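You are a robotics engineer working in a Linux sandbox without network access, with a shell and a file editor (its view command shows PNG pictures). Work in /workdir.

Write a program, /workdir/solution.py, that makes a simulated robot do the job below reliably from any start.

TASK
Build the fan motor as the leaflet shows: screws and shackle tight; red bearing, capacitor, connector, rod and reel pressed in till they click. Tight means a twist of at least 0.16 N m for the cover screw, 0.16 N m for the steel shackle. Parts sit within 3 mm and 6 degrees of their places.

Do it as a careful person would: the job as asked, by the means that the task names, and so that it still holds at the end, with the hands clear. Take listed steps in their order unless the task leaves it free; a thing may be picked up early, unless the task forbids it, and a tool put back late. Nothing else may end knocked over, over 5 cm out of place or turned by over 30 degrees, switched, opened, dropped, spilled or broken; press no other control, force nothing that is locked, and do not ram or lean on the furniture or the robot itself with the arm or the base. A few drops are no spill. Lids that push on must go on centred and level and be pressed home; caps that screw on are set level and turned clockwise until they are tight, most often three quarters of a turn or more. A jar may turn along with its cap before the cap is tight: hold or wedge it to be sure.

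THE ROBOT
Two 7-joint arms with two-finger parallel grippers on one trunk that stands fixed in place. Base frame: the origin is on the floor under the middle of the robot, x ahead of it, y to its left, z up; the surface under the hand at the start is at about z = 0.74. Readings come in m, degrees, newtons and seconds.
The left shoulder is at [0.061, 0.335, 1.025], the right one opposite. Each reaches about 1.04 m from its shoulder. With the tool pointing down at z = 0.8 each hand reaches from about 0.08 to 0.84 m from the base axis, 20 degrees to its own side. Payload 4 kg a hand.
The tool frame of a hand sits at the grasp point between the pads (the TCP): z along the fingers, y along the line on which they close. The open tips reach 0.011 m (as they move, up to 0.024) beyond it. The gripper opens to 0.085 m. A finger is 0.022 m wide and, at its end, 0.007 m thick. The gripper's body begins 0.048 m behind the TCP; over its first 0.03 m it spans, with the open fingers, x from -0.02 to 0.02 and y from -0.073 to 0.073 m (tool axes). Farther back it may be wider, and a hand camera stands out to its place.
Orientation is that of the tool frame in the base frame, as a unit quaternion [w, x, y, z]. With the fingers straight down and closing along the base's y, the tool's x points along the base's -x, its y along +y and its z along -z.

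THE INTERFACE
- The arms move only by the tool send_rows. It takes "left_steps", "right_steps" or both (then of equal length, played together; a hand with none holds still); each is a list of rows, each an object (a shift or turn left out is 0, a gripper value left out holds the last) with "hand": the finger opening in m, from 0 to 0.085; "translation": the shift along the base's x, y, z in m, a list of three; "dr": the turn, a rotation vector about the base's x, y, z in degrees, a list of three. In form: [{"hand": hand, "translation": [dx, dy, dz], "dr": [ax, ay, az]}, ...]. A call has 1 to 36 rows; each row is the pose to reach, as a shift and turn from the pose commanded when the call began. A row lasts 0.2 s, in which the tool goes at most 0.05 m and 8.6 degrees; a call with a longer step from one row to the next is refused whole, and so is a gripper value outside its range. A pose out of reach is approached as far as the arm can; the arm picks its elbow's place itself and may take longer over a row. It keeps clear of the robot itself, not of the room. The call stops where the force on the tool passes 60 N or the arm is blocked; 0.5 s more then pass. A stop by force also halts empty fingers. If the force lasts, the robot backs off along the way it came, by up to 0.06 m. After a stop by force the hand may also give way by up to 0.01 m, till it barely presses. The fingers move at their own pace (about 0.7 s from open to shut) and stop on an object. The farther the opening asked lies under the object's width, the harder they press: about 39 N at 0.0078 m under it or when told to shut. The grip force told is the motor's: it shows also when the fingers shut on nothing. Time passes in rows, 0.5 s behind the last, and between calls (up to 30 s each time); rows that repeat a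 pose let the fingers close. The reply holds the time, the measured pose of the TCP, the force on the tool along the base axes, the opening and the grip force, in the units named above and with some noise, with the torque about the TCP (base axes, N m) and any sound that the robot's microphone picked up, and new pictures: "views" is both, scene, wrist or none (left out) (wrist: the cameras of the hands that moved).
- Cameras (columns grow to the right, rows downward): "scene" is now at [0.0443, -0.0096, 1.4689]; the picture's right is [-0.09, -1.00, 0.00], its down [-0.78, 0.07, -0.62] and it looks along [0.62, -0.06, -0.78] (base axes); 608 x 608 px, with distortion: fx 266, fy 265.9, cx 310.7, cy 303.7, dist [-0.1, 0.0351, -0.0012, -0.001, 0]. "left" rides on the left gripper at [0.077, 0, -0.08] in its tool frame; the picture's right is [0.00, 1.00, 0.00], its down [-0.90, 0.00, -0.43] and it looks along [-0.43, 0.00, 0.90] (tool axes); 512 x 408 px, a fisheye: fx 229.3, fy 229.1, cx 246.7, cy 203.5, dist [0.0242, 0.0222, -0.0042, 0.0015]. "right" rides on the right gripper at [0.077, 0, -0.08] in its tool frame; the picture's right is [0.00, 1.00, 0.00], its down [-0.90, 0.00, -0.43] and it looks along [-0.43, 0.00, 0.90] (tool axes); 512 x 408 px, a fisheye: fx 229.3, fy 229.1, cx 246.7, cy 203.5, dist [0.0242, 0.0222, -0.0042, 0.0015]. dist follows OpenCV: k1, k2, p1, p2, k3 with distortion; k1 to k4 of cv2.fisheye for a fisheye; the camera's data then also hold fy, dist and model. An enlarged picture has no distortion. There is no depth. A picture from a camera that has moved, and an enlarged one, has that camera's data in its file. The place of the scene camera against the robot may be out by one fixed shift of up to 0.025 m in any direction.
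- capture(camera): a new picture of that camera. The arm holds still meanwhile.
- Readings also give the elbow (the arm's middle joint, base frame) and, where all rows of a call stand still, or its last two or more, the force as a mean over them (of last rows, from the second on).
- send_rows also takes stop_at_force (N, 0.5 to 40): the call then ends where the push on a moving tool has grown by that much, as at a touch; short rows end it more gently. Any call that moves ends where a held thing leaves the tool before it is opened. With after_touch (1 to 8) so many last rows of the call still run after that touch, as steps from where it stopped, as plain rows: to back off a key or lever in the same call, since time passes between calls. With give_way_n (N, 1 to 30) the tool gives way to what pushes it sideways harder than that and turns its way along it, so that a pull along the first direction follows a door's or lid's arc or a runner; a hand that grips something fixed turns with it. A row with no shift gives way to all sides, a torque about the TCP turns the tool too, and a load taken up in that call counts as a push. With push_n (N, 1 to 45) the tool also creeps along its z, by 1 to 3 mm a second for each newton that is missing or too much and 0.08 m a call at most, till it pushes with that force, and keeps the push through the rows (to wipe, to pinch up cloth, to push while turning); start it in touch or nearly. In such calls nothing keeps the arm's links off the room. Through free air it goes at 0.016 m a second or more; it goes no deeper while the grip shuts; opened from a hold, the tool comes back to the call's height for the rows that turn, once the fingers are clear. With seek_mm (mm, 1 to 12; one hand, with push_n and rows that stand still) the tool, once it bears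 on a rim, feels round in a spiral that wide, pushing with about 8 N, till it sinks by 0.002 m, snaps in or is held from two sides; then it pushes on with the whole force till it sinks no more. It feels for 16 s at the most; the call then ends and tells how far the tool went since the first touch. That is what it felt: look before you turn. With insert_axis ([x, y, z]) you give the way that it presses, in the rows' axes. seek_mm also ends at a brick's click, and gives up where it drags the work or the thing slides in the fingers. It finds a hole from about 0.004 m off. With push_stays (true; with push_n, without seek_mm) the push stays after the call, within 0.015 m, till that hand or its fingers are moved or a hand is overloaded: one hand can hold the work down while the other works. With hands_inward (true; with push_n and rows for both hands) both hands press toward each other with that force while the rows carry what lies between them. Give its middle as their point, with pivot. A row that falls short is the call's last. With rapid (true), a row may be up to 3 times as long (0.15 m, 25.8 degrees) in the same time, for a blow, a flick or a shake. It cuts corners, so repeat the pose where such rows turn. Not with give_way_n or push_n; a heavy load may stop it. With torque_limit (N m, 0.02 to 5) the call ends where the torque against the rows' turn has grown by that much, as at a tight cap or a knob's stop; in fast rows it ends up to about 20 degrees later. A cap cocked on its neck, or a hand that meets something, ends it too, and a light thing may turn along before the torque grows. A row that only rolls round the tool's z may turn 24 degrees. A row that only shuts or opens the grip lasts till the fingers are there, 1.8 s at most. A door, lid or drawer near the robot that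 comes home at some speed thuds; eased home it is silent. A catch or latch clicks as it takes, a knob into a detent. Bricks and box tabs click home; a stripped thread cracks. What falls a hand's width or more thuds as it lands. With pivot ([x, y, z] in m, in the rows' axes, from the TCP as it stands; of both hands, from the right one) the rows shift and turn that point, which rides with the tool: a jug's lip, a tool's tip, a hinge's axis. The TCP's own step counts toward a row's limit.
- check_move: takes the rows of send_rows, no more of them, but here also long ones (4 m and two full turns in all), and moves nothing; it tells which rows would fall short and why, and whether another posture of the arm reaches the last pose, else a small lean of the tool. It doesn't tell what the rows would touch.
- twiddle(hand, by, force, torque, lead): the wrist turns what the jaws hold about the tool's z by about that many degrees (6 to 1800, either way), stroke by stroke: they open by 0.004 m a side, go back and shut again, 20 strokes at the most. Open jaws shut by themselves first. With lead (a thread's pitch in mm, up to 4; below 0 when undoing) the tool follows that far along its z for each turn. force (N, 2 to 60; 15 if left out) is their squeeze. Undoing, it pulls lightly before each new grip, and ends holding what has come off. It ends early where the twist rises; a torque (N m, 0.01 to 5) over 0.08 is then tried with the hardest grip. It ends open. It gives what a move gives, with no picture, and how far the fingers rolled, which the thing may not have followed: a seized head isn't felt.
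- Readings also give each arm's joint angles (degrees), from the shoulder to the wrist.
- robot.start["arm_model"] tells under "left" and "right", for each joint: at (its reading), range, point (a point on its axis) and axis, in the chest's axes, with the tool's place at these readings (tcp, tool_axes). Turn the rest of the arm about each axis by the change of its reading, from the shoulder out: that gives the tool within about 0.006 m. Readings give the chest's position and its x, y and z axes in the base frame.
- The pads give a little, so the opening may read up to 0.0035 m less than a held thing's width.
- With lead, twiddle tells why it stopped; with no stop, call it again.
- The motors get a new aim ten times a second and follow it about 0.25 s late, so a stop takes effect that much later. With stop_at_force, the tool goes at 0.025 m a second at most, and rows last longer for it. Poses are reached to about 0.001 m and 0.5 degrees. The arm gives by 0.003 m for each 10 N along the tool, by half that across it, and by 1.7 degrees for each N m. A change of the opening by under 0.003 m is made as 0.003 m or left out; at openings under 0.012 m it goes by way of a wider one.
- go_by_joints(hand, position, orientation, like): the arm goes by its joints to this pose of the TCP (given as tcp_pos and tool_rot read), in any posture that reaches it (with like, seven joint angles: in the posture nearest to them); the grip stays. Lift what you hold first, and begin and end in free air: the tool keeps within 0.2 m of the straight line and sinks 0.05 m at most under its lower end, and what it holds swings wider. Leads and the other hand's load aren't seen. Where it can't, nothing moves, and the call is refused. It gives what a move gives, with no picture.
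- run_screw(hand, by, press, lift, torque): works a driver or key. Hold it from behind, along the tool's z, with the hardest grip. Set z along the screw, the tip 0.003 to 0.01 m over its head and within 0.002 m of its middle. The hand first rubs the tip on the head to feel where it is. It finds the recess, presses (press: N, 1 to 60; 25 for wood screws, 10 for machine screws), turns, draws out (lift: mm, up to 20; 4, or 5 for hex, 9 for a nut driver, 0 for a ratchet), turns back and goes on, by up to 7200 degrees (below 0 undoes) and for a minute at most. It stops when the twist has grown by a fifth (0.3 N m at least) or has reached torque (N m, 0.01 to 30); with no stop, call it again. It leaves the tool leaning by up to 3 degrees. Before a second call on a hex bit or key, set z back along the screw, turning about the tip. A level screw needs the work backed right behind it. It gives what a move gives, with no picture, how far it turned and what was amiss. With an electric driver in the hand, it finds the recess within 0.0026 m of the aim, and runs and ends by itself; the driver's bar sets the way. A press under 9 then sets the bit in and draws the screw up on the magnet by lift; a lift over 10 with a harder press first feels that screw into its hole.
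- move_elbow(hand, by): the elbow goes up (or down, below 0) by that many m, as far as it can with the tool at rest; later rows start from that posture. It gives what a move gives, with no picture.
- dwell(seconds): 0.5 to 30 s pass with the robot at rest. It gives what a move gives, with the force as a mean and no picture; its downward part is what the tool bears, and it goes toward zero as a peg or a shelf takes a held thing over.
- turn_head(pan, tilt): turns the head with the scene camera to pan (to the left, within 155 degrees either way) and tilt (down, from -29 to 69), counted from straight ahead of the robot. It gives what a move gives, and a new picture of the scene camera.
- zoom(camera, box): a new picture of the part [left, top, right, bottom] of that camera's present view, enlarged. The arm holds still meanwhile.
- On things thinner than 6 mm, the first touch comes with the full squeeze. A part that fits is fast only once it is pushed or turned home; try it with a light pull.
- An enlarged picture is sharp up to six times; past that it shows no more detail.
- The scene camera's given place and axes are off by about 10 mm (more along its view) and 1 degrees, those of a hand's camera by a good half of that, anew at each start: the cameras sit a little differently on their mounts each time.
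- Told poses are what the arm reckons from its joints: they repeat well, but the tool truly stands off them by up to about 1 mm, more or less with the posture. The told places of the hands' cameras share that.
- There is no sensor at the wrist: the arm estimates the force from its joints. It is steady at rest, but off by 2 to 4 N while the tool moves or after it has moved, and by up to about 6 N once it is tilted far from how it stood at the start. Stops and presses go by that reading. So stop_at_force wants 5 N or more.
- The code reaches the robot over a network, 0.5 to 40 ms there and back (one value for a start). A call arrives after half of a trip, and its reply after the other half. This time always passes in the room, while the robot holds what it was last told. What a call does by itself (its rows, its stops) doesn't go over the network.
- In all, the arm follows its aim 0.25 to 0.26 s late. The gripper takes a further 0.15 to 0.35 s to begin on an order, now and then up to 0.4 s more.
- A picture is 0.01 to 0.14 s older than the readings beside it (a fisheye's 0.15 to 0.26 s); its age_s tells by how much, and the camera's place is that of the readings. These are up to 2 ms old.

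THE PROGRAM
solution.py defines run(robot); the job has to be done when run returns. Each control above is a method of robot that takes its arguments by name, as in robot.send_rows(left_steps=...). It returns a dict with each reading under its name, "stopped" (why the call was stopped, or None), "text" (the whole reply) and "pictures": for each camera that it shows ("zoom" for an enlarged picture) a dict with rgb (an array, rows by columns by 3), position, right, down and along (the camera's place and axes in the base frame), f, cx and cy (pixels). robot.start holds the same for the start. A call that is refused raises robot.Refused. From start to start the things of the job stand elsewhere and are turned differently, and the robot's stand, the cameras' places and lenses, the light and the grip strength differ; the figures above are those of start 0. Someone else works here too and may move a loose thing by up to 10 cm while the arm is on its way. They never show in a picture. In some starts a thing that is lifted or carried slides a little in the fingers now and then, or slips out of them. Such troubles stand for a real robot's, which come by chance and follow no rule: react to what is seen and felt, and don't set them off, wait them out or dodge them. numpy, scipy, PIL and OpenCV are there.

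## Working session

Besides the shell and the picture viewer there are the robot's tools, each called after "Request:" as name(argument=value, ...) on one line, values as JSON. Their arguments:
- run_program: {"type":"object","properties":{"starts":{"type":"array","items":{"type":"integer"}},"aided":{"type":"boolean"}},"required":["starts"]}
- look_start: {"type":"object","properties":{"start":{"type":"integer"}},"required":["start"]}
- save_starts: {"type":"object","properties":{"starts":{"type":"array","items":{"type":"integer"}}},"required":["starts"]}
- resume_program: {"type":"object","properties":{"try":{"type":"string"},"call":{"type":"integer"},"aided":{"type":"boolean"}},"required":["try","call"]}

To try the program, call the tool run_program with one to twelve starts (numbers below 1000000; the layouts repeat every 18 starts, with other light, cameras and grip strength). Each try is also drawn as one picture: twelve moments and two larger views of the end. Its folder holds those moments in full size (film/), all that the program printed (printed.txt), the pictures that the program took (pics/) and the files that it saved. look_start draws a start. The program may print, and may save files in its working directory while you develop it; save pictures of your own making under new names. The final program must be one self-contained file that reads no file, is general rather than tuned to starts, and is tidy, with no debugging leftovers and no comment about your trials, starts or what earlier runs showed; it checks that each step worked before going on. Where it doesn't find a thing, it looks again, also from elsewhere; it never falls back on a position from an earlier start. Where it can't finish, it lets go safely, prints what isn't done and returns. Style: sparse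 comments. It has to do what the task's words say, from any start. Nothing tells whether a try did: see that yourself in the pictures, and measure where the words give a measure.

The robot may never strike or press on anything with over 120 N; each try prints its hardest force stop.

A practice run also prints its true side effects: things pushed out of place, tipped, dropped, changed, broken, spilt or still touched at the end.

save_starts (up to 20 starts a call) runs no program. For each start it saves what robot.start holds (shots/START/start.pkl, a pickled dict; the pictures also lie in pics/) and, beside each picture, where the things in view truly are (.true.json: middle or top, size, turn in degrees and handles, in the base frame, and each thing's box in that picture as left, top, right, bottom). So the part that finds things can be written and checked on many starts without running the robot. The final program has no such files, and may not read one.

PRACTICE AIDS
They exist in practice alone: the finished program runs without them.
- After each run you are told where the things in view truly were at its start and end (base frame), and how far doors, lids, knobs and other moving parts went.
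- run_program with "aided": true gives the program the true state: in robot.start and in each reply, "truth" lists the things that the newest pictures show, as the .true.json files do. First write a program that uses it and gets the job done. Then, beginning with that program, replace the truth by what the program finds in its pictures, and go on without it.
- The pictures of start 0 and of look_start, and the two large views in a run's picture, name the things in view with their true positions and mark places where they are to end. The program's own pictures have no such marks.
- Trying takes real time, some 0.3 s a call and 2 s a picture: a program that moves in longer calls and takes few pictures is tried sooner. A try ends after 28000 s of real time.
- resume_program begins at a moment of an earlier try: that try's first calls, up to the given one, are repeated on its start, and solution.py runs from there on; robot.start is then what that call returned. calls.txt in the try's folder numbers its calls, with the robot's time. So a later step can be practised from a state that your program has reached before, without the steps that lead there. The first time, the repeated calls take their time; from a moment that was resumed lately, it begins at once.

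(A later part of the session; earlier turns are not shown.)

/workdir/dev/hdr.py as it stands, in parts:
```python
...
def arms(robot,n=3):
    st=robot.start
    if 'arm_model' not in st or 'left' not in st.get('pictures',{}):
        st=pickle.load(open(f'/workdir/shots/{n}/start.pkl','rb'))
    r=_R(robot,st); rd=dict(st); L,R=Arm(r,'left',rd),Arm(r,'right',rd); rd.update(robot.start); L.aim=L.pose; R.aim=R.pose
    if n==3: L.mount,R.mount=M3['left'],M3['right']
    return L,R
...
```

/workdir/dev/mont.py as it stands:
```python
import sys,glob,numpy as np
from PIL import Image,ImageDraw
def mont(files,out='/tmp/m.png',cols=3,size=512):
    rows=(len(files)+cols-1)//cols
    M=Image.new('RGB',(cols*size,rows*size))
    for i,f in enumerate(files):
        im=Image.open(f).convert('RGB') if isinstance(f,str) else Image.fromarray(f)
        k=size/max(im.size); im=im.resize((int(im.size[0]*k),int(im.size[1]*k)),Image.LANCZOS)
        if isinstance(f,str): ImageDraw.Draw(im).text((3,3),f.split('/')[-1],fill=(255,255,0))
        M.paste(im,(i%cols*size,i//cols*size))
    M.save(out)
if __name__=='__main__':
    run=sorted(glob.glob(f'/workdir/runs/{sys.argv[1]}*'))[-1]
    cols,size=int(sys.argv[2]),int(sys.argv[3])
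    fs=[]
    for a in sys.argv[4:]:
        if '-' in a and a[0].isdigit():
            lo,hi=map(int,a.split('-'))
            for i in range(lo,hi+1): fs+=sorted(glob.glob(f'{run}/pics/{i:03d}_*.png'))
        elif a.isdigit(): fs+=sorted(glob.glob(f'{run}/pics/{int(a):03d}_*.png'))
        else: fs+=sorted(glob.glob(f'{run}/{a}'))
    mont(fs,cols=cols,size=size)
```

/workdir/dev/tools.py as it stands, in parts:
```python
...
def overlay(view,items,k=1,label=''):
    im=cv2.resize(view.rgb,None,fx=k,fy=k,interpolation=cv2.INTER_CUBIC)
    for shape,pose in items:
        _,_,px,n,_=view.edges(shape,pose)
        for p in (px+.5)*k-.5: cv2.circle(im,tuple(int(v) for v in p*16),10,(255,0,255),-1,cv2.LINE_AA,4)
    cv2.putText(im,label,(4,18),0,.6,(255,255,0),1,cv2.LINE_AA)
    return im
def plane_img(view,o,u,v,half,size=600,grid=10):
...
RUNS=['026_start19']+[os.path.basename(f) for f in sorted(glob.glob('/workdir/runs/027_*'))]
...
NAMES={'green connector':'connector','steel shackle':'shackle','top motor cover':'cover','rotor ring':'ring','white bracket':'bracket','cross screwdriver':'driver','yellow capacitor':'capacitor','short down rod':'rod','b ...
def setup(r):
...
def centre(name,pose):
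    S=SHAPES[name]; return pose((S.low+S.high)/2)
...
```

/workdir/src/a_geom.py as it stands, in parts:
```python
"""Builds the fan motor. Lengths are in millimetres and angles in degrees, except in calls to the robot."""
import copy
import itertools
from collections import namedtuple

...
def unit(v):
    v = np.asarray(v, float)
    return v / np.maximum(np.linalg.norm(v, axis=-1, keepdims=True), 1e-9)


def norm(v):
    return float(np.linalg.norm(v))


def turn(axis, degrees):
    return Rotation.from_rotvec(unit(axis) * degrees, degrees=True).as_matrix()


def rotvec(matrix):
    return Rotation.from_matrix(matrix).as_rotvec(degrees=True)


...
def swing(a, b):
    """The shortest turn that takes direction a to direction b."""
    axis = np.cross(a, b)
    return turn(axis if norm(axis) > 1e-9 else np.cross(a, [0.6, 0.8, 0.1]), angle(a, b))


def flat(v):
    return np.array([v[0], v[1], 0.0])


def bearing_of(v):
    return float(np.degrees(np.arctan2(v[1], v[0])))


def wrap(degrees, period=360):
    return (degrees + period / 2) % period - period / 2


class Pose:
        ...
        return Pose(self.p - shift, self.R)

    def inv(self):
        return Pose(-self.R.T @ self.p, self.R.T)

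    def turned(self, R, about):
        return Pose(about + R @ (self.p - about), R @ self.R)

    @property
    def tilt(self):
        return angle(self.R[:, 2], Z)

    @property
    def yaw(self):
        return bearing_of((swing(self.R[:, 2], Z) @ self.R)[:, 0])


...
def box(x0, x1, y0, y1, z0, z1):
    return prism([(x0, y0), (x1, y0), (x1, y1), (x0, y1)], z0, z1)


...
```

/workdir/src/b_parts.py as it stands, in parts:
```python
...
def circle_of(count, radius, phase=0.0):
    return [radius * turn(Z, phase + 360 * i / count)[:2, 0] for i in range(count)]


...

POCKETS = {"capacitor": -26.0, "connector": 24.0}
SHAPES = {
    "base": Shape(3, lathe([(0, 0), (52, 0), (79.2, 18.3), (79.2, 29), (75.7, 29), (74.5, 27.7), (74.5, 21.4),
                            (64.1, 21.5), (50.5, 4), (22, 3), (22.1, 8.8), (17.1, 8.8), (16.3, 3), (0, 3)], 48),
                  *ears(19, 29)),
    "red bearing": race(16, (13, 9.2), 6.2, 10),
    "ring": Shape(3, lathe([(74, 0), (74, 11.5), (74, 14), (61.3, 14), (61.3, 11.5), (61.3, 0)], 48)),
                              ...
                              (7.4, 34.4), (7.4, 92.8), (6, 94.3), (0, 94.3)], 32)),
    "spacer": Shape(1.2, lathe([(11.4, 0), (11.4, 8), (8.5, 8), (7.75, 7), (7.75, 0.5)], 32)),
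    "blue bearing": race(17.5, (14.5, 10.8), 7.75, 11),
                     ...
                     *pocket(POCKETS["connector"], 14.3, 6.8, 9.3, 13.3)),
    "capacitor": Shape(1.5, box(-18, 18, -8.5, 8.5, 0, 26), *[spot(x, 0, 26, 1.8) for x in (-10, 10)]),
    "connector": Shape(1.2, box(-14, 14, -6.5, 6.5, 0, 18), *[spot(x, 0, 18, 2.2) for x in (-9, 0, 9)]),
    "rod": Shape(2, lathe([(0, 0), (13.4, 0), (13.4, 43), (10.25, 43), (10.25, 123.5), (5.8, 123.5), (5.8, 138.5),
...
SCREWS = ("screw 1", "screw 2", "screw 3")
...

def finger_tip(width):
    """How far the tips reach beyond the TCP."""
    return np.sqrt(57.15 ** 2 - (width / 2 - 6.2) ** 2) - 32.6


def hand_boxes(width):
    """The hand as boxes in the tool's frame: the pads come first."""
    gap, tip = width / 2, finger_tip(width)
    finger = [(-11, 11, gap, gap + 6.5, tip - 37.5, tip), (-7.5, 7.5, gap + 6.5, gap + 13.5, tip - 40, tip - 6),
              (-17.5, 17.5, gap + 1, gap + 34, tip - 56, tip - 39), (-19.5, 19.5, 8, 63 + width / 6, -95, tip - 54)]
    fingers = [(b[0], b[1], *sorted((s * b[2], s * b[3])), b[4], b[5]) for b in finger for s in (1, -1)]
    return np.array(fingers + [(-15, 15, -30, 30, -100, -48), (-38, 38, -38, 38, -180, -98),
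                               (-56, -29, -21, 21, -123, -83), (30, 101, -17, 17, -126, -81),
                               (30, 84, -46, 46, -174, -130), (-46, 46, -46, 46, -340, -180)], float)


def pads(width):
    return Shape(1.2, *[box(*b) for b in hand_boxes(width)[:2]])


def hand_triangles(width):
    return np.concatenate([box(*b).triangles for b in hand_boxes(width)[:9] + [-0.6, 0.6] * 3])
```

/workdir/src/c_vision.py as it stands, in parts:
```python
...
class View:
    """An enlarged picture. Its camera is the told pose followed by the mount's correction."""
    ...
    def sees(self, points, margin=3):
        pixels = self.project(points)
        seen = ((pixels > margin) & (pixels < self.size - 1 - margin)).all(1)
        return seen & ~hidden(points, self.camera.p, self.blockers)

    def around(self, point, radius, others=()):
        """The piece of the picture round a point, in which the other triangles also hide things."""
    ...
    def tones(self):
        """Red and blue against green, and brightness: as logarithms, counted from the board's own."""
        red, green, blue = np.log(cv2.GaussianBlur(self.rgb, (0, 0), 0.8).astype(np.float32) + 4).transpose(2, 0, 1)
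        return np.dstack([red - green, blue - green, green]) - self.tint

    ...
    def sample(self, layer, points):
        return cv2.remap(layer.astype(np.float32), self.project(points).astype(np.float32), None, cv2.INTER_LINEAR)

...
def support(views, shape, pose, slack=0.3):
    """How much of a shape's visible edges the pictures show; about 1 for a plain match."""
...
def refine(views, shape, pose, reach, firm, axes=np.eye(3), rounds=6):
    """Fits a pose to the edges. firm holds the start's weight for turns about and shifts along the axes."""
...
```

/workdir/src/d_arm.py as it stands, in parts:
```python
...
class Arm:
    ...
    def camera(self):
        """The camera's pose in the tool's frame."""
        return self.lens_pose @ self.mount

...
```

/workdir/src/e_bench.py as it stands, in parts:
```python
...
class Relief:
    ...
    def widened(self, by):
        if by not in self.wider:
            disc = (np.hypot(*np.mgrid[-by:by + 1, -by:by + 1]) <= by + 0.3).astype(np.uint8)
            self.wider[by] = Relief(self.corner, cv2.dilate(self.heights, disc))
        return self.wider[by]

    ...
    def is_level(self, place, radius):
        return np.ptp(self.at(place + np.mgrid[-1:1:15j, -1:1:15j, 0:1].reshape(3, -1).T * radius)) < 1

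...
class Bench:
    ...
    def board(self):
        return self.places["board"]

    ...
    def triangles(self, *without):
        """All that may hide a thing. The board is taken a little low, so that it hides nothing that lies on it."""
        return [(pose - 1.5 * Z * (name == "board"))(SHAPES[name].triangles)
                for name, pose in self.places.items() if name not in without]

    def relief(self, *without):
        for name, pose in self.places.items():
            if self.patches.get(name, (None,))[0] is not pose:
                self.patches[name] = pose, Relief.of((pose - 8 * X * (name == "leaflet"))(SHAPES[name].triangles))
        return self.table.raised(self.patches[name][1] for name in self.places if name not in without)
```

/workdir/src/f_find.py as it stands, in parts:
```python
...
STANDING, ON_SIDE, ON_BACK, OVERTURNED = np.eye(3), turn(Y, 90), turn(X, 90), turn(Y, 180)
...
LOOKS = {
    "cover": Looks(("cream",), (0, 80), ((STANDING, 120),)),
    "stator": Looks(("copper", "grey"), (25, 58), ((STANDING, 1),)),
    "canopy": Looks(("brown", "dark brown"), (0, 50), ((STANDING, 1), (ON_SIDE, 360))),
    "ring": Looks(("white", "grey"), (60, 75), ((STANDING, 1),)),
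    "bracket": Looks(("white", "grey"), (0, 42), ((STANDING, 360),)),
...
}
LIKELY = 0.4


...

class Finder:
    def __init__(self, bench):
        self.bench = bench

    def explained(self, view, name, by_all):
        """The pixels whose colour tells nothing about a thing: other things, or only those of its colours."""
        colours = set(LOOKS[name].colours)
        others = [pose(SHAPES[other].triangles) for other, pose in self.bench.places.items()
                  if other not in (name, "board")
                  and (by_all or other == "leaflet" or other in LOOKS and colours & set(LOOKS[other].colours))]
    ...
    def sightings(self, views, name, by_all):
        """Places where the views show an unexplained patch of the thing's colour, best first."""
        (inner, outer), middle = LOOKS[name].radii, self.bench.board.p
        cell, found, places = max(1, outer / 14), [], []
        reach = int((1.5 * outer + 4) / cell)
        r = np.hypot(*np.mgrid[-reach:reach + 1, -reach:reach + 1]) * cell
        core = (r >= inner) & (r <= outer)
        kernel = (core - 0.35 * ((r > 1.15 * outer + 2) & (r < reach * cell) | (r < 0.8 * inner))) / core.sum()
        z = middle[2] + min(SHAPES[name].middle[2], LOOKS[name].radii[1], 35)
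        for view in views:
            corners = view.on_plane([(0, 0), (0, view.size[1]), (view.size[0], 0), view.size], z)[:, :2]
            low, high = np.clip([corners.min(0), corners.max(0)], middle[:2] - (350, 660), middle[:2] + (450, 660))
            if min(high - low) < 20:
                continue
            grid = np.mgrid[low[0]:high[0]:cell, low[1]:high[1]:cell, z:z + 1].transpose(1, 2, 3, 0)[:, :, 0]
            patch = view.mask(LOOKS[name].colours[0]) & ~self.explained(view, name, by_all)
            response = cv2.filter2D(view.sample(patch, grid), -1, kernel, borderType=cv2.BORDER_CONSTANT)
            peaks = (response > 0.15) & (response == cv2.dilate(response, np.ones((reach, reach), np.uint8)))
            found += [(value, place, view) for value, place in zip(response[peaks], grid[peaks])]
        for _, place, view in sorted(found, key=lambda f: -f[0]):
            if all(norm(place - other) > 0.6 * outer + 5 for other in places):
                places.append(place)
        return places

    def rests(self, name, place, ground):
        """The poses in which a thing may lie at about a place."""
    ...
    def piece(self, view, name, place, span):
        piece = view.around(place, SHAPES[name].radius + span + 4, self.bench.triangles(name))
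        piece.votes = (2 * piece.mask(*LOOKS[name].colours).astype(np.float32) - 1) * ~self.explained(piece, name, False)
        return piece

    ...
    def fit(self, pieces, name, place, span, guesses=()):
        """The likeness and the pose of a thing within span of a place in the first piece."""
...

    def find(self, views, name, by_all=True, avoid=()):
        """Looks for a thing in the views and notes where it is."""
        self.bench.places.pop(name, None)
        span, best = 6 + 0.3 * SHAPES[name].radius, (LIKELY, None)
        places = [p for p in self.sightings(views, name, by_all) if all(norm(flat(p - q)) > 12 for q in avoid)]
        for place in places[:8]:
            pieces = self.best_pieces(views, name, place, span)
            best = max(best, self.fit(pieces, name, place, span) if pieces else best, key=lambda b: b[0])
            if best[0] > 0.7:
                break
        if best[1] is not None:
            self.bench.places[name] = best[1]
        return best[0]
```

View /tmp/m.png

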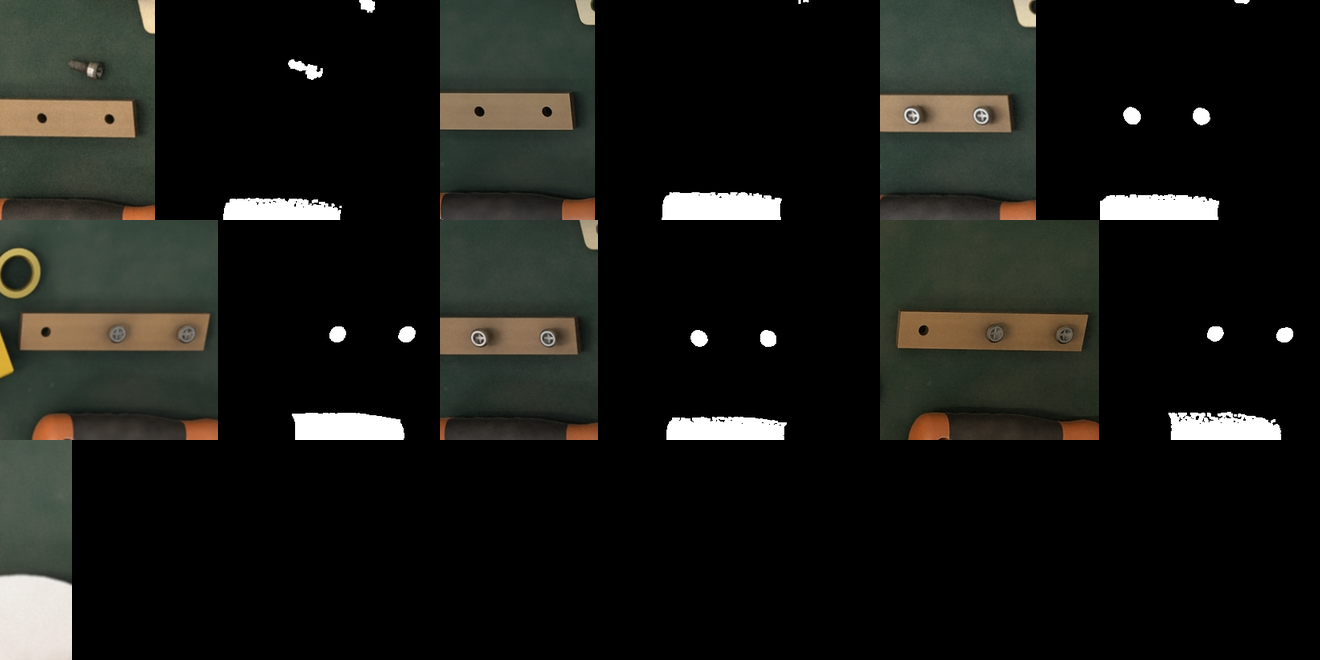

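```bash
cd /workdir; cat >> src/f_find.py <<'E'


def mark_points(name):
    """Pairs of points on a top face, on and beside the marks that the underside lacks."""
    if name == "spacer":
        return [np.c_[circle_of(24, r), np.full(24, z)] for r, z in ((8.15, 7.55), (10, 8))]
    dots, aside = ((-10, 10), 5) if name == "capacitor" else ((-9, 0, 9), 4.3)
    return [np.array([(x, s * y, SHAPES[name].high[2]) for x in dots for s in (-1, 1)]) for y in (0.5, aside)]
E
cat > /tmp/t6.py <<'E'
import sys; sys.path.insert(0,'dev')
from tools import *
from multiprocessing import Pool
def one(r):
    K,T,B,wide,tiles=setup(r); F=Finder(B); out=[]; ims=[]
    for e in K:
        if e['tag']!='close': continue
        name=NAMES.get(e['true']['name'])
        if name not in('spacer','capacitor','connector'): continue
        c=np.array(e['true']['centre'])*1000; pc=F.piece(e['v'],name,c,8); s,q=F.fit([pc],name,c,8); S=SHAPES[name]
        q=refine([pc],S,q,.8,(1,1,0,0,0,1))
        f=unit(pc.camera.p-c)@q.R[:,2]
        if f<0: q=q@Pose((0,0,S.high[2]),turn(Y,180))
        on,off=(pc.sample(pc.tones(),q(p)[None])[0] for p in mark_points(name)); d=np.linalg.norm(on-off,axis=1)
        out.append(f"{name[:3]} t{e['true']['tilt']} s{s:.2f} f{abs(f):.2f} d{np.median(d):.2f}")
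        if name=='spacer' or abs(f)>.25 and r[-1] in '29': ims.append(overlay(pc.around(c,S.radius+2),[],1,''))
    return r[-2:]+' '+' | '.join(sorted(out)),ims
with Pool(2) as p: R=p.map(one,RUNS)
for t,_ in R: print(t)
mont(sum((a for _,a in R),[])[:21],cols=7,size=190)
E
OMP_NUM_THREADS=1 python3 /tmp/t6.py
```

```text
19 cap t90 s0.84 f0.00 d0.16 | con t90 s0.86 f0.14 d0.78 | spa t39 s0.83 f0.69 d0.49
20 cap t0 s0.92 f0.96 d0.88 | con t90 s0.76 f0.04 d0.04 | spa t0 s0.75 f1.00 d1.25
22 cap t90 s0.92 f0.11 d0.17 | con t90 s0.88 f0.11 d0.12 | spa t180 s1.02 f0.96 d0.92
23 cap t90 s0.75 f0.02 d0.21 | con t0 s0.80 f0.99 d0.69 | spa t180 s1.04 f0.97 d0.89
24 cap t90 s0.64 f0.13 d0.77 | con t0 s0.80 f0.99 d0.67 | spa t0 s1.09 f0.99 d1.00
25 cap t90 s0.91 f0.13 d0.14 | con t90 s0.87 f0.05 d0.09 | spa t0 s1.08 f0.99 d0.65
26 cap t90 s0.76 f0.17 d0.98 | con t90 s0.94 f0.12 d0.43 | spa t40 s1.00 f0.67 d0.32
27 cap t90 s0.64 f0.08 d0.22 | con t90 s0.71 f0.12 d0.11 | spa t0 s1.07 f0.99 d0.86
29 cap t90 s0.85 f0.15 d0.11 | con t90 s0.84 f0.04 d0.09 | spa t0 s0.98 f0.99 d0.74
30 cap t90 s0.88 f0.13 d0.66 | con t180 s0.83 f0.99 d0.02 | spa t0 s1.09 f1.00 d1.01
31 cap t90 s0.89 f0.01 d0.21 | con t0 s0.80 f0.99 d0.70 | spa t0 s1.10 f1.00 d1.03
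32 cap t90 s0.96 f0.10 d0.28 | con t90 s0.92 f0.12 d0.44 | spa t0 s1.09 f0.98 d0.97
35 cap t90 s0.90 f0.12 d0.37 | con t90 s0.80 f0.05 d0.11 | spa t0 s1.09 f0.99 d0.68
```

View /tmp/m.png

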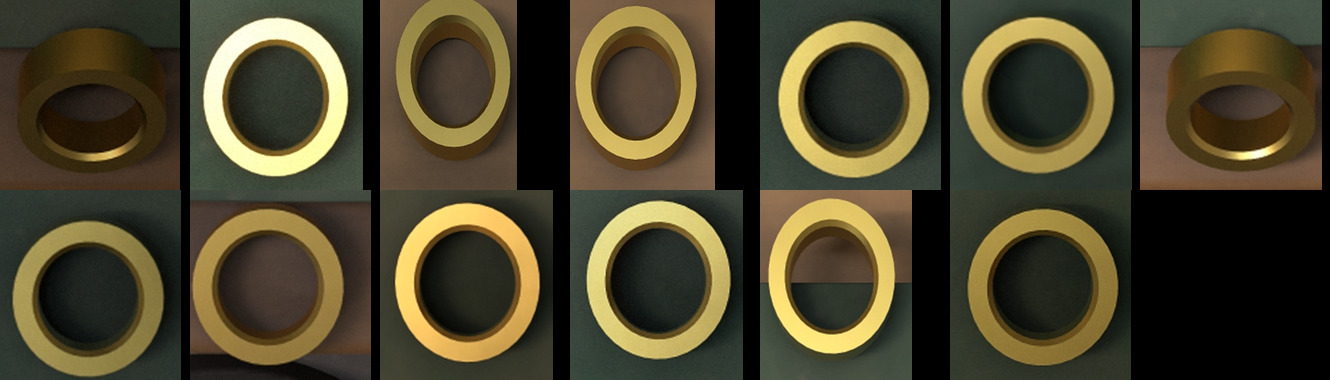

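```bash
cd /workdir; cat > /tmp/t6.py <<'E'
import sys; sys.path.insert(0,'dev')
from tools import *
ims=[]
for r in ('027_start22','027_start23','027_start31','027_start24'):
    K,T,B,wide,tiles=setup(r); F=Finder(B)
    for e in K:
        if e['tag']!='close' or NAMES.get(e['true']['name'])!='spacer': continue
        name='spacer'; c=np.array(e['true']['centre'])*1000; pc=F.piece(e['v'],name,c,8); s,q=F.fit([pc],name,c,8); S=SHAPES[name]
        q=refine([pc],S,q,.8,(1,1,0,0,0,1)); print(e['true']['tilt'],q.tilt,unit(pc.camera.p-c))
        ims.append(plane_img(e['v'],q((0,0,8)),X,Y,13,340,4))
mont(ims,cols=4,size=340)
E
OMP_NUM_THREADS=1 python3 /tmp/t6.py
```

```text
180 0.8852277358337552 [-0.3  -0.02  0.95]
180 1.1932776247280639 [-0.25 -0.    0.97]
0 0.07988990165678143 [0.02 0.   1.  ]
0 0.6812364495163976 [0.15 0.   0.99]
```

View /tmp/m.png

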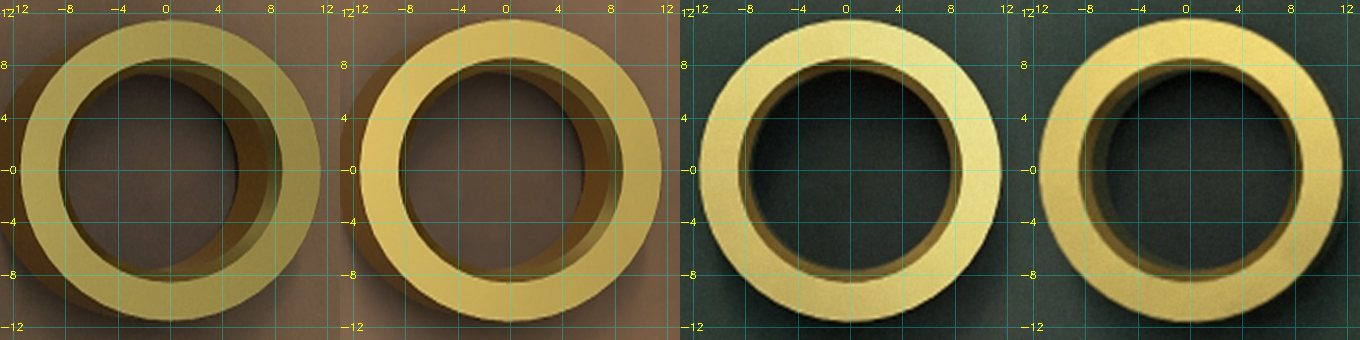

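```bash
cd /workdir; python3 - <<'E'
s=open('src/f_find.py').read()
s=s[:s.index('\n\ndef mark_points')]
s=s.replace('''LIKELY = 0.4
''','''LIKELY = 0.36
''')
s=s.replace('''class Finder:
''','''def right_way_up(views, name, pose, before):
    """Turns a box end for end where the dots of its top, or else what was known before, say so."""
    shape = SHAPES[name]
    other = pose.turned(turn(pose.R[:, 1], 180), pose(shape.middle))
    facing, view, shown = max(((unit(v.camera.p - q(shape.middle)) @ q.R[:, 2], v, q) for v in views for q in (pose, other)),
                              key=lambda option: option[0])
    on, beside = (shown([(x, side * y, shape.high[2]) for x in DOTS[name] for side in (-1, 1)]) for y in (0.5, 4.3))
    if facing < 0.3 or not view.sees(np.vstack([on, beside])).all():
        return pose if pose.R[:, 2] @ before.R[:, 2] > 0 else other
    difference = view.sample(view.tones(), on[None])[0] - view.sample(view.tones(), beside[None])[0]
    dotted = np.median(np.linalg.norm(difference, axis=1)) > 0.3
    return shown if dotted else (other if shown is pose else pose)


class Finder:
''')
s=s.replace('''    def find(self, views''','''    def study(self, views, name):
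        """Fits a known thing anew in close views, the first from above; False if it is not there."""
        shape, places, before = SHAPES[name], self.bench.places, self.bench.places[name]
        place, span = before(shape.middle), 7 + 0.15 * shape.radius
        others = self.bench.triangles("board")
        nearby = [view.around(place, shape.radius + 35, others) for view in views]
        places["board"] = refine(nearby, SHAPES["board"], places["board"], 4, (1e5, 1e5, 1e3, 3, 3, 1e4))
        pieces = [self.piece(view, name, place, span) for view in views]
        score, pose = self.fit(pieces, name, place, span, [before])
        if score < LIKELY:
            return False
        resting = refine(pieces, shape, pose, 1.5, (1e3, 1e3, 0, 0, 0, 20))
        if not self.bench.relief(name).is_level(pose(shape.middle), shape.radius + 3):
            free = refine(pieces, shape, pose, 2 + shape.radius / 25, (0.02, 0.02, 0, 0, 0, 0.5), rounds=9)
            resting = free if support(pieces, shape, free) > 1.07 * support(pieces, shape, resting) else resting
        places[name] = right_way_up(pieces, name, resting, before) if name in DOTS else resting
        return True

    def find(self, views''')
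s=s.replace('''        places = [p for p in self.sightings(views, name, by_all) if all(norm(flat(p - q)) > 12 for q in avoid)]
        for place in places[:8]:''','''        places = [p for p in self.sightings(views, name, by_all) if all(norm(flat(p - q)) > 12 for q in avoid)]
        for place in places[:10]:''')
s=s.replace("            found += [(value, place, view) for value, place in zip(response[peaks], grid[peaks])]\n        for _, place, view in sorted","            found += zip(response[peaks], grid[peaks])\n        for _, place in sorted")
open('src/f_find.py','w').write(s)

s=open('src/b_parts.py').read()
s=s.replace('''(7.75, 7), (7.75, 0.5)], 32)),''','''(7.75, 7), (7.75, 1), (8.5, 0)], 32)),''')
s=s.replace('''POCKETS = {"capacitor": -26.0, "connector": 24.0}
''','''POCKETS = {"capacitor": -26.0, "connector": 24.0}
DOTS = {"capacitor": (-10, 10), "connector": (-9, 0, 9)}
''')
s=s.replace("for x in (-10, 10)]),",'for x in DOTS["capacitor"]]),').replace("for x in (-9, 0, 9)]),",'for x in DOTS["connector"]]),')
i=s.index('def finger_tip')
s=s[:i]+'''def finger_tip(width):
    """How far the tips reach beyond the TCP."""
    return np.sqrt(57.15 ** 2 - (width / 2 - 6.2) ** 2) - 32.6


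def hand_boxes(width, play=0):
    """The hand as boxes in the tool's frame, from the pads back; play is how much farther each finger opens."""
    gap, wide, tip = width / 2, width / 2 + play, finger_tip(width)
    finger = [(-11, 11, gap, wide + 6.5, tip - 37.5, tip), (-7.5, 7.5, gap + 6.5, wide + 13.5, tip - 40, tip - 6),
              (-17.5, 17.5, gap + 1, wide + 34, tip - 56, tip - 39), (-19.5, 19.5, gap + 10, 63 + wide / 3, -95, tip - 54)]
    fingers = [(b[0], b[1], *sorted((s * b[2], s * b[3])), b[4], b[5]) for b in finger for s in (1, -1)]
    return np.array(fingers + [(-15, 15, -30, 30, -100, -48), (-38, 38, -38, 38, -180, -98),
                               (-56, -29, -21, 21, -123, -83), (30, 101, -17, 17, -126, -81),
                               (30, 84, -46, 46, -174, -130), (-46, 46, -46, 46, -340, -180)], float)


def hand_triangles(width):
    return np.concatenate([box(*b).triangles for b in hand_boxes(width)[:9] + [-0.6, 0.6] * 3])


@functools.lru_cache(None)
def hand_points(width, play, thorough=True):
    """Points on the fingers, and more widely spaced ones on the rest of the hand."""
    clouds = []
    for limits, spacing in zip(hand_boxes(width, play).reshape(-1, 3, 2), [3] * 4 + [5] * 2 + [12] * 8):
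        counts = np.ceil(np.ptp(limits, axis=1) / spacing).astype(int) + 1 if thorough else np.full(3, 2)
        index = np.indices(counts).reshape(3, -1).T
        index = index[((index == 0) | (index == counts - 1)).any(1)]
        clouds.append((limits[:, 0] + index / (counts - 1) * np.ptp(limits, axis=1)).astype(np.float32))
    return np.vstack(clouds[:6]), np.vstack(clouds[6:])
'''
open('src/b_parts.py','w').write(s)
s=open('src/a_geom.py').read()
s=s.replace("import copy\nimport itertools","import copy\nimport functools\nimport itertools")
s=s.replace('''    @property
    def tilt(self):''','''    def at_height(self, z):
        return Pose((*self.p[:2], z), self.R)

    @property
    def tilt(self):''')
open('src/a_geom.py','w').write(s)
E
cat > src/d_arm.py <<'E'
# ---------------------------------------------------------------- arms

class Trouble(Exception):
    """A step did not work."""


DOWN = np.diag([-1.0, 1.0, -1.0])
UPPER_ARM, FOREARM, WRIST_TO_TCP = 421.0, 314.0, 309.5


def tool_turn(yaw, pointing=-Z):
    return swing(-Z, pointing) @ turn(Z, yaw) @ DOWN


def tool_yaw(R):
    return bearing_of((swing(R[:, 2], -Z) @ R @ DOWN)[:, 0])


def between(start, goal, by, count):
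    """Poses from start to goal, turning by that much about the vertical."""
    yaw = tool_yaw(start.R)
    return [Pose(start.p + share * (goal.p - start.p),
                 tool_turn(yaw + share * by, start.R[:, 2] + share * (goal.R[:, 2] - start.R[:, 2])))
            for share in np.linspace(0, 1, count + 1)]


def window(lens, local, radius):
    """The box of a camera's picture that holds a ball, given in the camera's frame."""
    middle, half = local[:2] / local[2], radius / local[2] * np.hypot(1, local[:2] / local[2])
    rim = np.c_[middle + half * np.array([(-1, 0), (0, -1), (1, 0), (0, 1)]), np.ones(4)]
    K = np.array([[lens["f"], 0, lens["cx"]], [0, lens.get("fy", lens["f"]), lens["cy"]], [0, 0, 1]])
    project = cv2.fisheye.projectPoints if lens.get("model") == "fisheye" else cv2.projectPoints
    pixels = project(rim[None], np.zeros(3), np.zeros(3), K, np.array(lens.get("dist", np.zeros(4)), float))[0]
    size = np.array(lens["rgb"].shape[1::-1])
    corners = np.clip(pixels.reshape(4, 2)[[0, 1, 2, 3], [0, 1, 0, 1]], 0, np.tile(size, 2))
    if local[2] < 10 or min(corners[2:] - corners[:2]) < 12:
        raise Trouble("the place is out of the camera's view")
    return [int(round(c)) for c in corners]


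class Arm:
    def __init__(self, robot, side, readings):
        self.robot, self.side, self.readings = robot, side, readings
        self.sign = 1 if side == "left" else -1
        self.lens = robot.start["pictures"][side]
        self.lens_pose = self.pose.inv() @ View(self.lens).told
        self.mount, self.tint = Pose(), 0
        self.aim = self.pose
        self.clicks = 0
        self.load = None
        model = robot.start["arm_model"][side]
        self.shoulder = (np.array(model["point"][1]) + robot.start["chest position"]) * 1000
        self.roll_sign = -np.sign(np.dot(model["axis"][6], model["tool_axes"][2]))
        self.park = Pose((330, 470 * self.sign, 1080), tool_turn(180 + 30 * self.sign))

    def read(self, name):
        return np.array(self.readings[f"{self.side}_{name}"], float)

    @property
    def pose(self):
        return Pose(self.read("tcp_pos") * 1000, Rotation.from_quat(np.roll(self.read("tool_rot"), -1)).as_matrix())

    @property
    def width(self):
        return float(self.read("gripper_width")) * 1000

    @property
    def roll(self):
        """The last joint's angle, counted like the tool's yaw."""
        return self.roll_sign * self.read("joint angles")[6]

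    @property
    def camera(self):
        """The camera's pose in the tool's frame."""
        return self.lens_pose @ self.mount

    def call(self, name, **arguments):
        try:
            reply = getattr(self.robot, name)(**arguments)
        except self.robot.Refused as refusal:
            raise Trouble(f"{name} was refused: {refusal}")
        self.readings.update(reply)
        heard = [line for line in reply["text"].splitlines() if line.startswith("heard")]
        self.clicks += any("snap" in line or "click" in line for line in heard)
        return reply

    def posture(self, R, p):
        """With the elbow up: the distance from shoulder to wrist, the wrist's bend and its roll."""
        span = p - WRIST_TO_TCP * R[..., 2] - self.shoulder
        distance = np.linalg.norm(span, axis=-1, keepdims=True)
        along = span / distance
        out = (UPPER_ARM ** 2 - FOREARM ** 2 + distance ** 2) / (2 * distance)
        elbow = out * along + np.sqrt(np.maximum(UPPER_ARM ** 2 - out ** 2, 0)) * unit(Z - along * along[..., 2:])
        x, y, z = np.moveaxis(np.einsum("...i,...ij->...j", unit(span - elbow), R), -1, 0)
        return distance[..., 0], np.degrees(np.arccos(np.clip(z, -1, 1))), np.degrees(np.arctan2(y, x))

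    def strain(self, R, p):
        """How awkward tool poses are for this arm; infinite if out of reach."""
        distance, bend, roll = self.posture(R, p)
        reached = (distance > 290) & (distance < 720) & (bend > 15) & (bend < 110) & (abs(roll) < 155)
        return np.where(reached, (roll / 125) ** 4 + ((distance - 505) / 195) ** 6 + (bend / 105) ** 8, np.inf)

    def route(self, goals, step=45, swivel=7.5, start=None):
        """Poses through the goals, turning the way round that the wrist allows."""
        poses, at = [], start or self.aim
        roll = self.posture(at.R, at.p)[2]
        if start is None:
            roll = self.roll + wrap(roll - self.roll)
        for goal in goals:
            by = wrap(tool_yaw(goal.R) - tool_yaw(at.R))
            roll += wrap(np.diff([self.posture(q.R, q.p)[2] for q in between(at, goal, by, 8)])).sum()
            if abs(roll) > 180 and abs(by) > 25 or abs(roll) > 215:
                by, roll = by + wrap(roll) - roll, wrap(roll)
            samples = between(at, goal, by, 12)
            turning = 12 * max(norm(rotvec(b.R @ a.R.T)) for a, b in zip(samples, samples[1:]))
            poses += between(at, goal, by, int(np.ceil(max(norm(goal.p - at.p) / step, turning / swivel, 1))))[1:]
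            at = goal
        return poses

    def rows(self, poses, width=None):
        hand = {} if width is None else {"hand": float(np.clip(width, 0, 85)) / 1000}
        return {self.side + "_steps": [{"translation": ((q.p - self.aim.p) / 1000).tolist(),
                                        "dr": rotvec(q.R @ self.aim.R.T).tolist(), **hand} for q in poses]}

    def reaches(self, goals):
        try:
            return "every row is in reach" in self.call("check_move", **self.rows(self.route(goals, 400, 50)))["text"]
        except Trouble:
            return False

    def send(self, poses, width=None, **options):
        reply = self.call("send_rows", **self.rows(poses, width), **options)
        astray = norm(self.pose.p - poses[-1].p) > 15 or norm(rotvec(self.pose.R @ poses[-1].R.T)) > 6
        self.aim = self.pose if reply["stopped"] or astray or "push_n" in options else poses[-1]
        return reply

    def move(self, *goals, width=None, step=45):
        poses = self.route(goals, step) + [goals[-1]]
        for first in range(0, len(poses), 30):
            stopped = self.send(poses[first:first + 30], width)["stopped"]
            if stopped:
                raise Trouble(f"the {self.side} arm stopped: {stopped}")
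        if norm(self.pose.p - goals[-1].p) > 8:
            raise Trouble(f"the {self.side} arm fell short")

    def feel(self, goal, force=7):
        """Moves slowly toward a pose till the hand touches something; returns the way that is left."""
        self.send((self.route([goal], 5) + [goal])[:36], stop_at_force=force)
        return norm(goal.p - self.pose.p)

    def settle(self, goal, lift=1.0):
        """Reaches a pose closely: a fading sway frees the joints from sticking."""
        for _ in range(3):
            fading = [goal.turned(turn(Z, 0.4 * a), goal.p) + np.multiply((1, 1, lift), a)
                      for a in (1.6, -1.3, 1, -0.75, 0.5, -0.25, 0, 0)]
            self.send(self.route([goal], 20)[:-1] + fading)
            if norm(self.pose.p - goal.p) < 0.35:
                break

    def grip(self, width):
        self.send([self.aim], width)

    def twist(self):
        """The torque about the vertical, as a mean of some readings."""
        return np.mean([self.call("dwell", seconds=0.5)[self.side + "_torque"][2] for _ in range(3)])

    def seeing(self, eye, R):
        """The tool's pose that puts the camera at a point."""
        return Pose(eye - R @ self.camera.p, R)

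    def view(self, point, radius):
        local = (self.pose @ self.camera).inv()(point)
        reply = self.call("zoom", camera=self.side, box=window(self.lens, local, radius))
        return View(reply["pictures"]["zoom"], self.mount, self.pose(hand_triangles(self.width)), self.tint)
E
cat > src/g_plan.py <<'E'
# ---------------------------------------------------------------- grasps and paths

# The tool's pose in the thing's frame; a grasp that is not final only serves to lay the thing down anew.
Grasps = namedtuple("Grasps", "R p width cost final")
Plan = namedtuple("Plan", "arm name grasp width start target final")
ALL_ROUND = range(-180, 180, 10)


def pinches(width, centre, half, depths, leans=(0,), sideways=(0,), R=np.eye(3), final=range(-180, 180)):
    """Grasps that close along y of R on a patch of contact. Depths are those of the tips past its centre."""
    contacts = np.mgrid[-1:1:7j, 0:1, -1:1:9j].reshape(3, -1).T * (half[0], 0, half[1])
    for lean, aside, depth in itertools.product(leans, sideways, depths):
        tool = turn(Y, lean) @ DOWN
        x, _, z = (contacts @ tool).T
        share = np.clip(np.minimum(11 - abs(x - aside), depth - z) / 2.5, 0, 1).mean()
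        if share > (0.15 if half[0] else 0.3):
            place = centre + R @ tool @ (aside, 0, depth - finger_tip(width))
            yield R @ tool, place, width, 3 * (1 - share) ** 2 + (aside / 15) ** 2, lean in final and share > 0.3


def grasps(*groups):
    return Grasps(*map(np.array, zip(*itertools.chain(*groups))))


def spread(*offsets):
    return (0, *offsets, *(-offset for offset in offsets))


def box_grasps(x, y, z):
    options = dict(depths=(-4, -1, 2, 5, 8, 11), sideways=spread(3, 6, 10, 15))
    return grasps(pinches(2 * x, z * Z, (y, z), leans=ALL_ROUND, R=turn(Z, 90), final=(0,), **options),
                  pinches(2 * y, z * Z, (x, z), leans=ALL_ROUND, final=(), **options),
                  pinches(2 * z, z * Z, (x, y), leans=ALL_ROUND[::3], R=ON_BACK, final=(), **options))


def race_grasps(width, height):
    return grasps(pinches(width, height / 2 * Z, (0, height / 2 - 0.5), (1, 2, 3.2), range(-100, 101, 10),
                          spread(4, 7), final=(-10, 0, 10)))


def stem_grasps(width, centre, half, depths):
    return grasps(pinches(width, centre * Z, (0, half), depths),
                  pinches(width, centre * Z, (0, half), (3, 6), [a for a in range(-110, 111, 10) if abs(a) > 20], final=()))


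GRASPS = {
    "red bearing": race_grasps(32, 10),
    "blue bearing": race_grasps(35, 11),
    "spacer": race_grasps(22.8, 8),
    "ring": grasps(*(pinches(12.7, (0, 67.6, 7), (0, 7), (1, 3), R=turn(Z, a)) for a in (0, 180))),
    "stator": stem_grasps(14.8, 79, 13, (13,)),
    "cover": grasps(*(pinches(48.2, 30 * Z, (0, 5), (4.3,), R=turn(Z, a)) for a in range(0, 120, 15))),
    "bracket": grasps(*(pinches(23.2, 14.4 * Z, (0, 4), (4,), R=turn(Z, a)) for a in (-90, 90))),
    "capacitor": box_grasps(18, 8.5, 13),
    "connector": box_grasps(14, 6.5, 9),
    "rod": stem_grasps(20.5, 105, 10, (10,)),
    "canopy": stem_grasps(35.8, 71, 7, (7,)),
    "shackle": grasps(pinches(29, 34 * Z, (12, 14), (12,), R=turn(Z, 90)),
                      *(pinches(width, 26 * Z, (13, 14), (-1, 2, 5, 8, 11), ALL_ROUND, spread(3, 6, 10, 15), R, ())
                        for width, R in ((29, turn(Z, 90)), (29.8, np.eye(3))))),
    "reel": grasps(pinches(33.4, 18 * Z, (0, 9), (4, 7), (60, 70, 80, 90, 100, 110, 120), final=(90,))),
    "driver": grasps(pinches(28.4, 124 * Z, (0, 9), (8, 10), (-90,))),
    **dict.fromkeys(SCREWS, grasps(
        pinches(9, 13.5 * Z, (0, 1.5), np.arange(2, 5.1, 0.6), range(-180, 180, 5), spread(2, 4, 5, 6, 7, 8), final=range(-50, 51)),
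        pinches(16, 8 * Z, (0, 2), (2, 3), range(-180, 180, 10), spread(4, 7), ON_BACK, ()))),
}


def spins(count):
    return np.array([turn(Z, 360 * i / count) for i in range(count)])


# The turns about its middle that leave a thing looking the same.
SYMMETRIES = {name: spins(24) for name in GRASPS}
SYMMETRIES.update(cover=spins(3), bracket=spins(1), capacitor=spins(2), connector=spins(2), shackle=spins(2), driver=spins(1),
                  reel=np.concatenate([spins(24), spins(24) @ OVERTURNED]))


def levelled(name, pose):
    """The same pose, spun so that the y axis of a round thing lies level."""
    if len(SYMMETRIES[name]) < 24 and name != "driver" or min(pose.tilt, 180 - pose.tilt) < 2:
        return pose
    y = unit(np.cross(Z, pose.R[:, 2]))
    return Pose(pose.p, np.c_[np.cross(y, pose.R[:, 2]), y, pose.R[:, 2]])


def clearance(ground, R, p, width, play, thorough=True, slack=1):
    """How far the hand could sink at each of the tool's poses."""
    R, p = np.reshape(R, (-1, 3, 3)).transpose(0, 2, 1).astype(np.float32), np.reshape(p, (-1, 1, 3)).astype(np.float32)
    gaps = np.zeros(len(R))
    fingers, body = hand_points(round(float(width), 1), play, thorough)
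    for first in range(0, len(R), 200):
        some = slice(first, first + 200)
        gaps[some] = np.minimum(ground.widened(slack).gap(fingers @ R[some] + p[some]),
                                ground.widened(8 + slack).gap(body @ R[some] + p[some]) - 2)
    return gaps


def floor_margin(name):
    """The tips have to go right down to the floor for a screw."""
    return 0.15 if name in SCREWS else 1.25


def way_in(tool, height):
    """The pose from which the open fingers slide down on either side of a thing."""
    return tool + height * unit(Z - tool.R[2, 1] * tool.R[:, 1])


def path(arm, ground, start, goal, load=()):
    """Corners of a path that rises just enough to clear everything."""
    cloud = np.vstack([*(points[::3] for points in hand_points(0, 42)), *load])
    level = max(start.p[2], goal.p[2])
    poses = arm.route([goal.at_height(level)], 25, 12, start.at_height(level))
    level += max(0, 18 - min(ground.widened(18).gap(pose(cloud)) for pose in poses))
    if level > 1250:
        raise Trouble("there is no clear way")
    return [start.at_height(level), goal.at_height(level), goal]


class Holds:
    """The cost of each grasp on a thing in one of some poses, by arm, grasp and pose."""

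    def __init__(self, arms, name, poses, ground, thorough, drop=0):
        self.thorough, self.given = thorough, poses
        table, middle = GRASPS[name], SHAPES[name].middle
        self.poses = [pose @ Pose(middle - R @ middle, R) for pose in poses for R in SYMMETRIES[name]]
        turns, places = np.array([q.R for q in self.poses]), np.array([q.p for q in self.poses]) + drop * Z
        lean = np.degrees(np.arccos(np.clip(-table.R[:, :, 2] @ turns[:, 2].T, -1, 1)))
        skew = np.degrees(np.arcsin(np.clip(abs(table.R[:, :, 1] @ turns[:, 2].T), 0, 1)))
        self.grasp, self.pose = np.nonzero((lean < 62) & (skew < (28 if thorough else 5)))
        self.R = turns[self.pose] @ table.R[self.grasp]
        self.p = places[self.pose] + np.einsum("kij,kj->ki", turns[self.pose], table.p[self.grasp])
        cost = ((lean / 45) ** 2 + (skew / 12) ** 2)[self.grasp, self.pose]
        self.cost = cost + np.array([arm.strain(self.R, self.p) for arm in arms])
        checks = [(3, False, 1, np.inf)] + [(3, True, 1, np.inf), (6, True, 3, 1.0)] * thorough
        for width, (play, dense, slack, penalty) in itertools.product(np.unique(table.width), checks):
            open_ = np.flatnonzero(np.isfinite(self.cost).any(0) & (table.width[self.grasp] == width))
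            gaps = clearance(ground, self.R[open_], self.p[open_], width, play, dense, slack)
            self.cost[:, open_[gaps < floor_margin(name) + 0.3 * (not thorough)]] += penalty
        self.count = len(table.cost)

    def best(self):
        """The least cost by arm and grasp."""
        least = np.full((2, self.count), np.inf)
        for side in range(2):
            np.minimum.at(least[side], self.grasp, self.cost[side])
        return least

    def choose(self, side, grasp, like=None):
        options = np.flatnonzero(self.grasp == grasp)
        turning = 0 if like is None else 0.3 * (3 - np.einsum("kij,ij->k", self.R[options], like))
        return options[np.argmin(self.cost[side, options] + turning)]

    def forbid(self, side, option):
        self.cost[side, np.einsum("kij,ij->k", self.R, self.R[option]) > 2.93] = np.inf


def free_places(ground, board, radius, count):
    """Places on the board with the most level room round them."""
    free = (abs(ground.heights - board.p[2]) < 0.7).astype(np.uint8)
    room, places = cv2.distanceTransform(free, cv2.DIST_L2, 3), []
    x, y = np.indices(room.shape) + (ground.corner - board.p[:2])[:, None, None]
    score = np.where(room > radius + 12, np.minimum(room, radius + 50) - 0.06 * np.hypot(2 * x + 40, y), -np.inf)
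    while len(places) < count and np.isfinite(score.max()):
        best = np.unravel_index(score.argmax(), score.shape)
        places.append(board.p + (x[best], y[best], 0))
        score[np.hypot(x - x[best], y - y[best]) < 110] = -np.inf
    return places


class Planner:
    """Finds a grasp that takes a thing to one of its seats, or else to a rest from which it gets there."""

    def __init__(self, arms, bench, name, seats, drop, preferred):
        self.arms, self.name, self.table = arms, name, GRASPS[name]
        self.board, self.ground = bench.board, bench.relief(name)
        self.start = Holds(arms, name, [levelled(name, bench.places[name])], self.ground, True)
        self.seats = Holds(arms, name, seats, self.ground, True, drop)
        self.seats.cost[:, ~self.table.final[self.seats.grasp]] = np.inf
        self.own = self.table.cost + 0.6 * np.array([[arm is not preferred] for arm in arms])
        self.rests = None

    def list_rests(self):
        shape, self.rests = SHAPES[self.name], []
        faces = [(face, span) for face, span in LOOKS[self.name].faces if face is not OVERTURNED]
        for place, (face, span) in itertools.product(free_places(self.ground, self.board, shape.radius, 4), faces):
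            rest = self.ground.rest(shape, face, place) if face is not STANDING else Pose(place)
            for yaw in range(0, span if face is STANDING else 360, 30):
                pose = levelled(self.name, rest.turned(turn(Z, yaw), place))
                self.rests.append(Holds(self.arms, self.name, [pose], self.ground, False))

    def next_move(self):
        """The arm, the grasp and the holds at the end of the first move of the cheapest way."""
        while True:
            first, last = self.start.best() + self.own, self.seats.best()
            if self.rests is None and (first + last).min() > 7:
                self.list_rests()
            ends = [self.seats] + (self.rests or [])
            costs = np.array([last] + [rest.best() for rest in ends[1:]])
            onward = np.r_[0, np.full(len(ends) - 1, np.inf)]
            for _ in range(3):
                after = (costs + onward[:, None, None]).min(0) + self.table.cost
                onward[1:] = 4 + (costs[1:] + after).min((1, 2), initial=np.inf)
            total = first + costs + onward[:, None, None]
            if not np.isfinite(total.min()):
                raise Trouble(f"no grasp takes the {self.name} to its place")
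            end, side, grasp = np.unravel_index(total.argmin(), total.shape)
            if ends[end].thorough:
                return side, grasp, ends[end]
            self.rests[end - 1] = Holds(self.arms, self.name, ends[end].given, self.ground, True)

    def plan(self, make_ready, entry):
        for _ in range(25):
            side, index, end = self.next_move()
            arm, grasp = self.arms[side], Pose(self.table.p[index], self.table.R[index])
            source = self.start.choose(side, index)
            sink = end.choose(side, index, self.start.R[source])
            plan = Plan(arm, self.name, grasp, self.table.width[index], self.start.poses[self.start.pose[source]],
                        end.poses[end.pose[sink]], end is self.seats)
            make_ready(arm)
            pick, put = plan.start @ grasp, plan.target @ grasp
            corners, blame = [], (self.start, source)
            try:
                corners += path(arm, self.ground, arm.aim, way_in(pick, 45)) + [pick]
                if arm.reaches(corners):
                    blame, load = (end, sink), [grasp.inv()(SHAPES[self.name].skin)]
                    corners += path(arm, self.ground, way_in(pick, 30), put + (entry * plan.final + 25) * Z, load) + [put]
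                    if arm.reaches(corners):
                        return plan
            except Trouble:
                pass
            blame[0].forbid(side, blame[1])
        raise Trouble(f"no arm reaches the {self.name} and its place")
E
```

```text
(no output)
```

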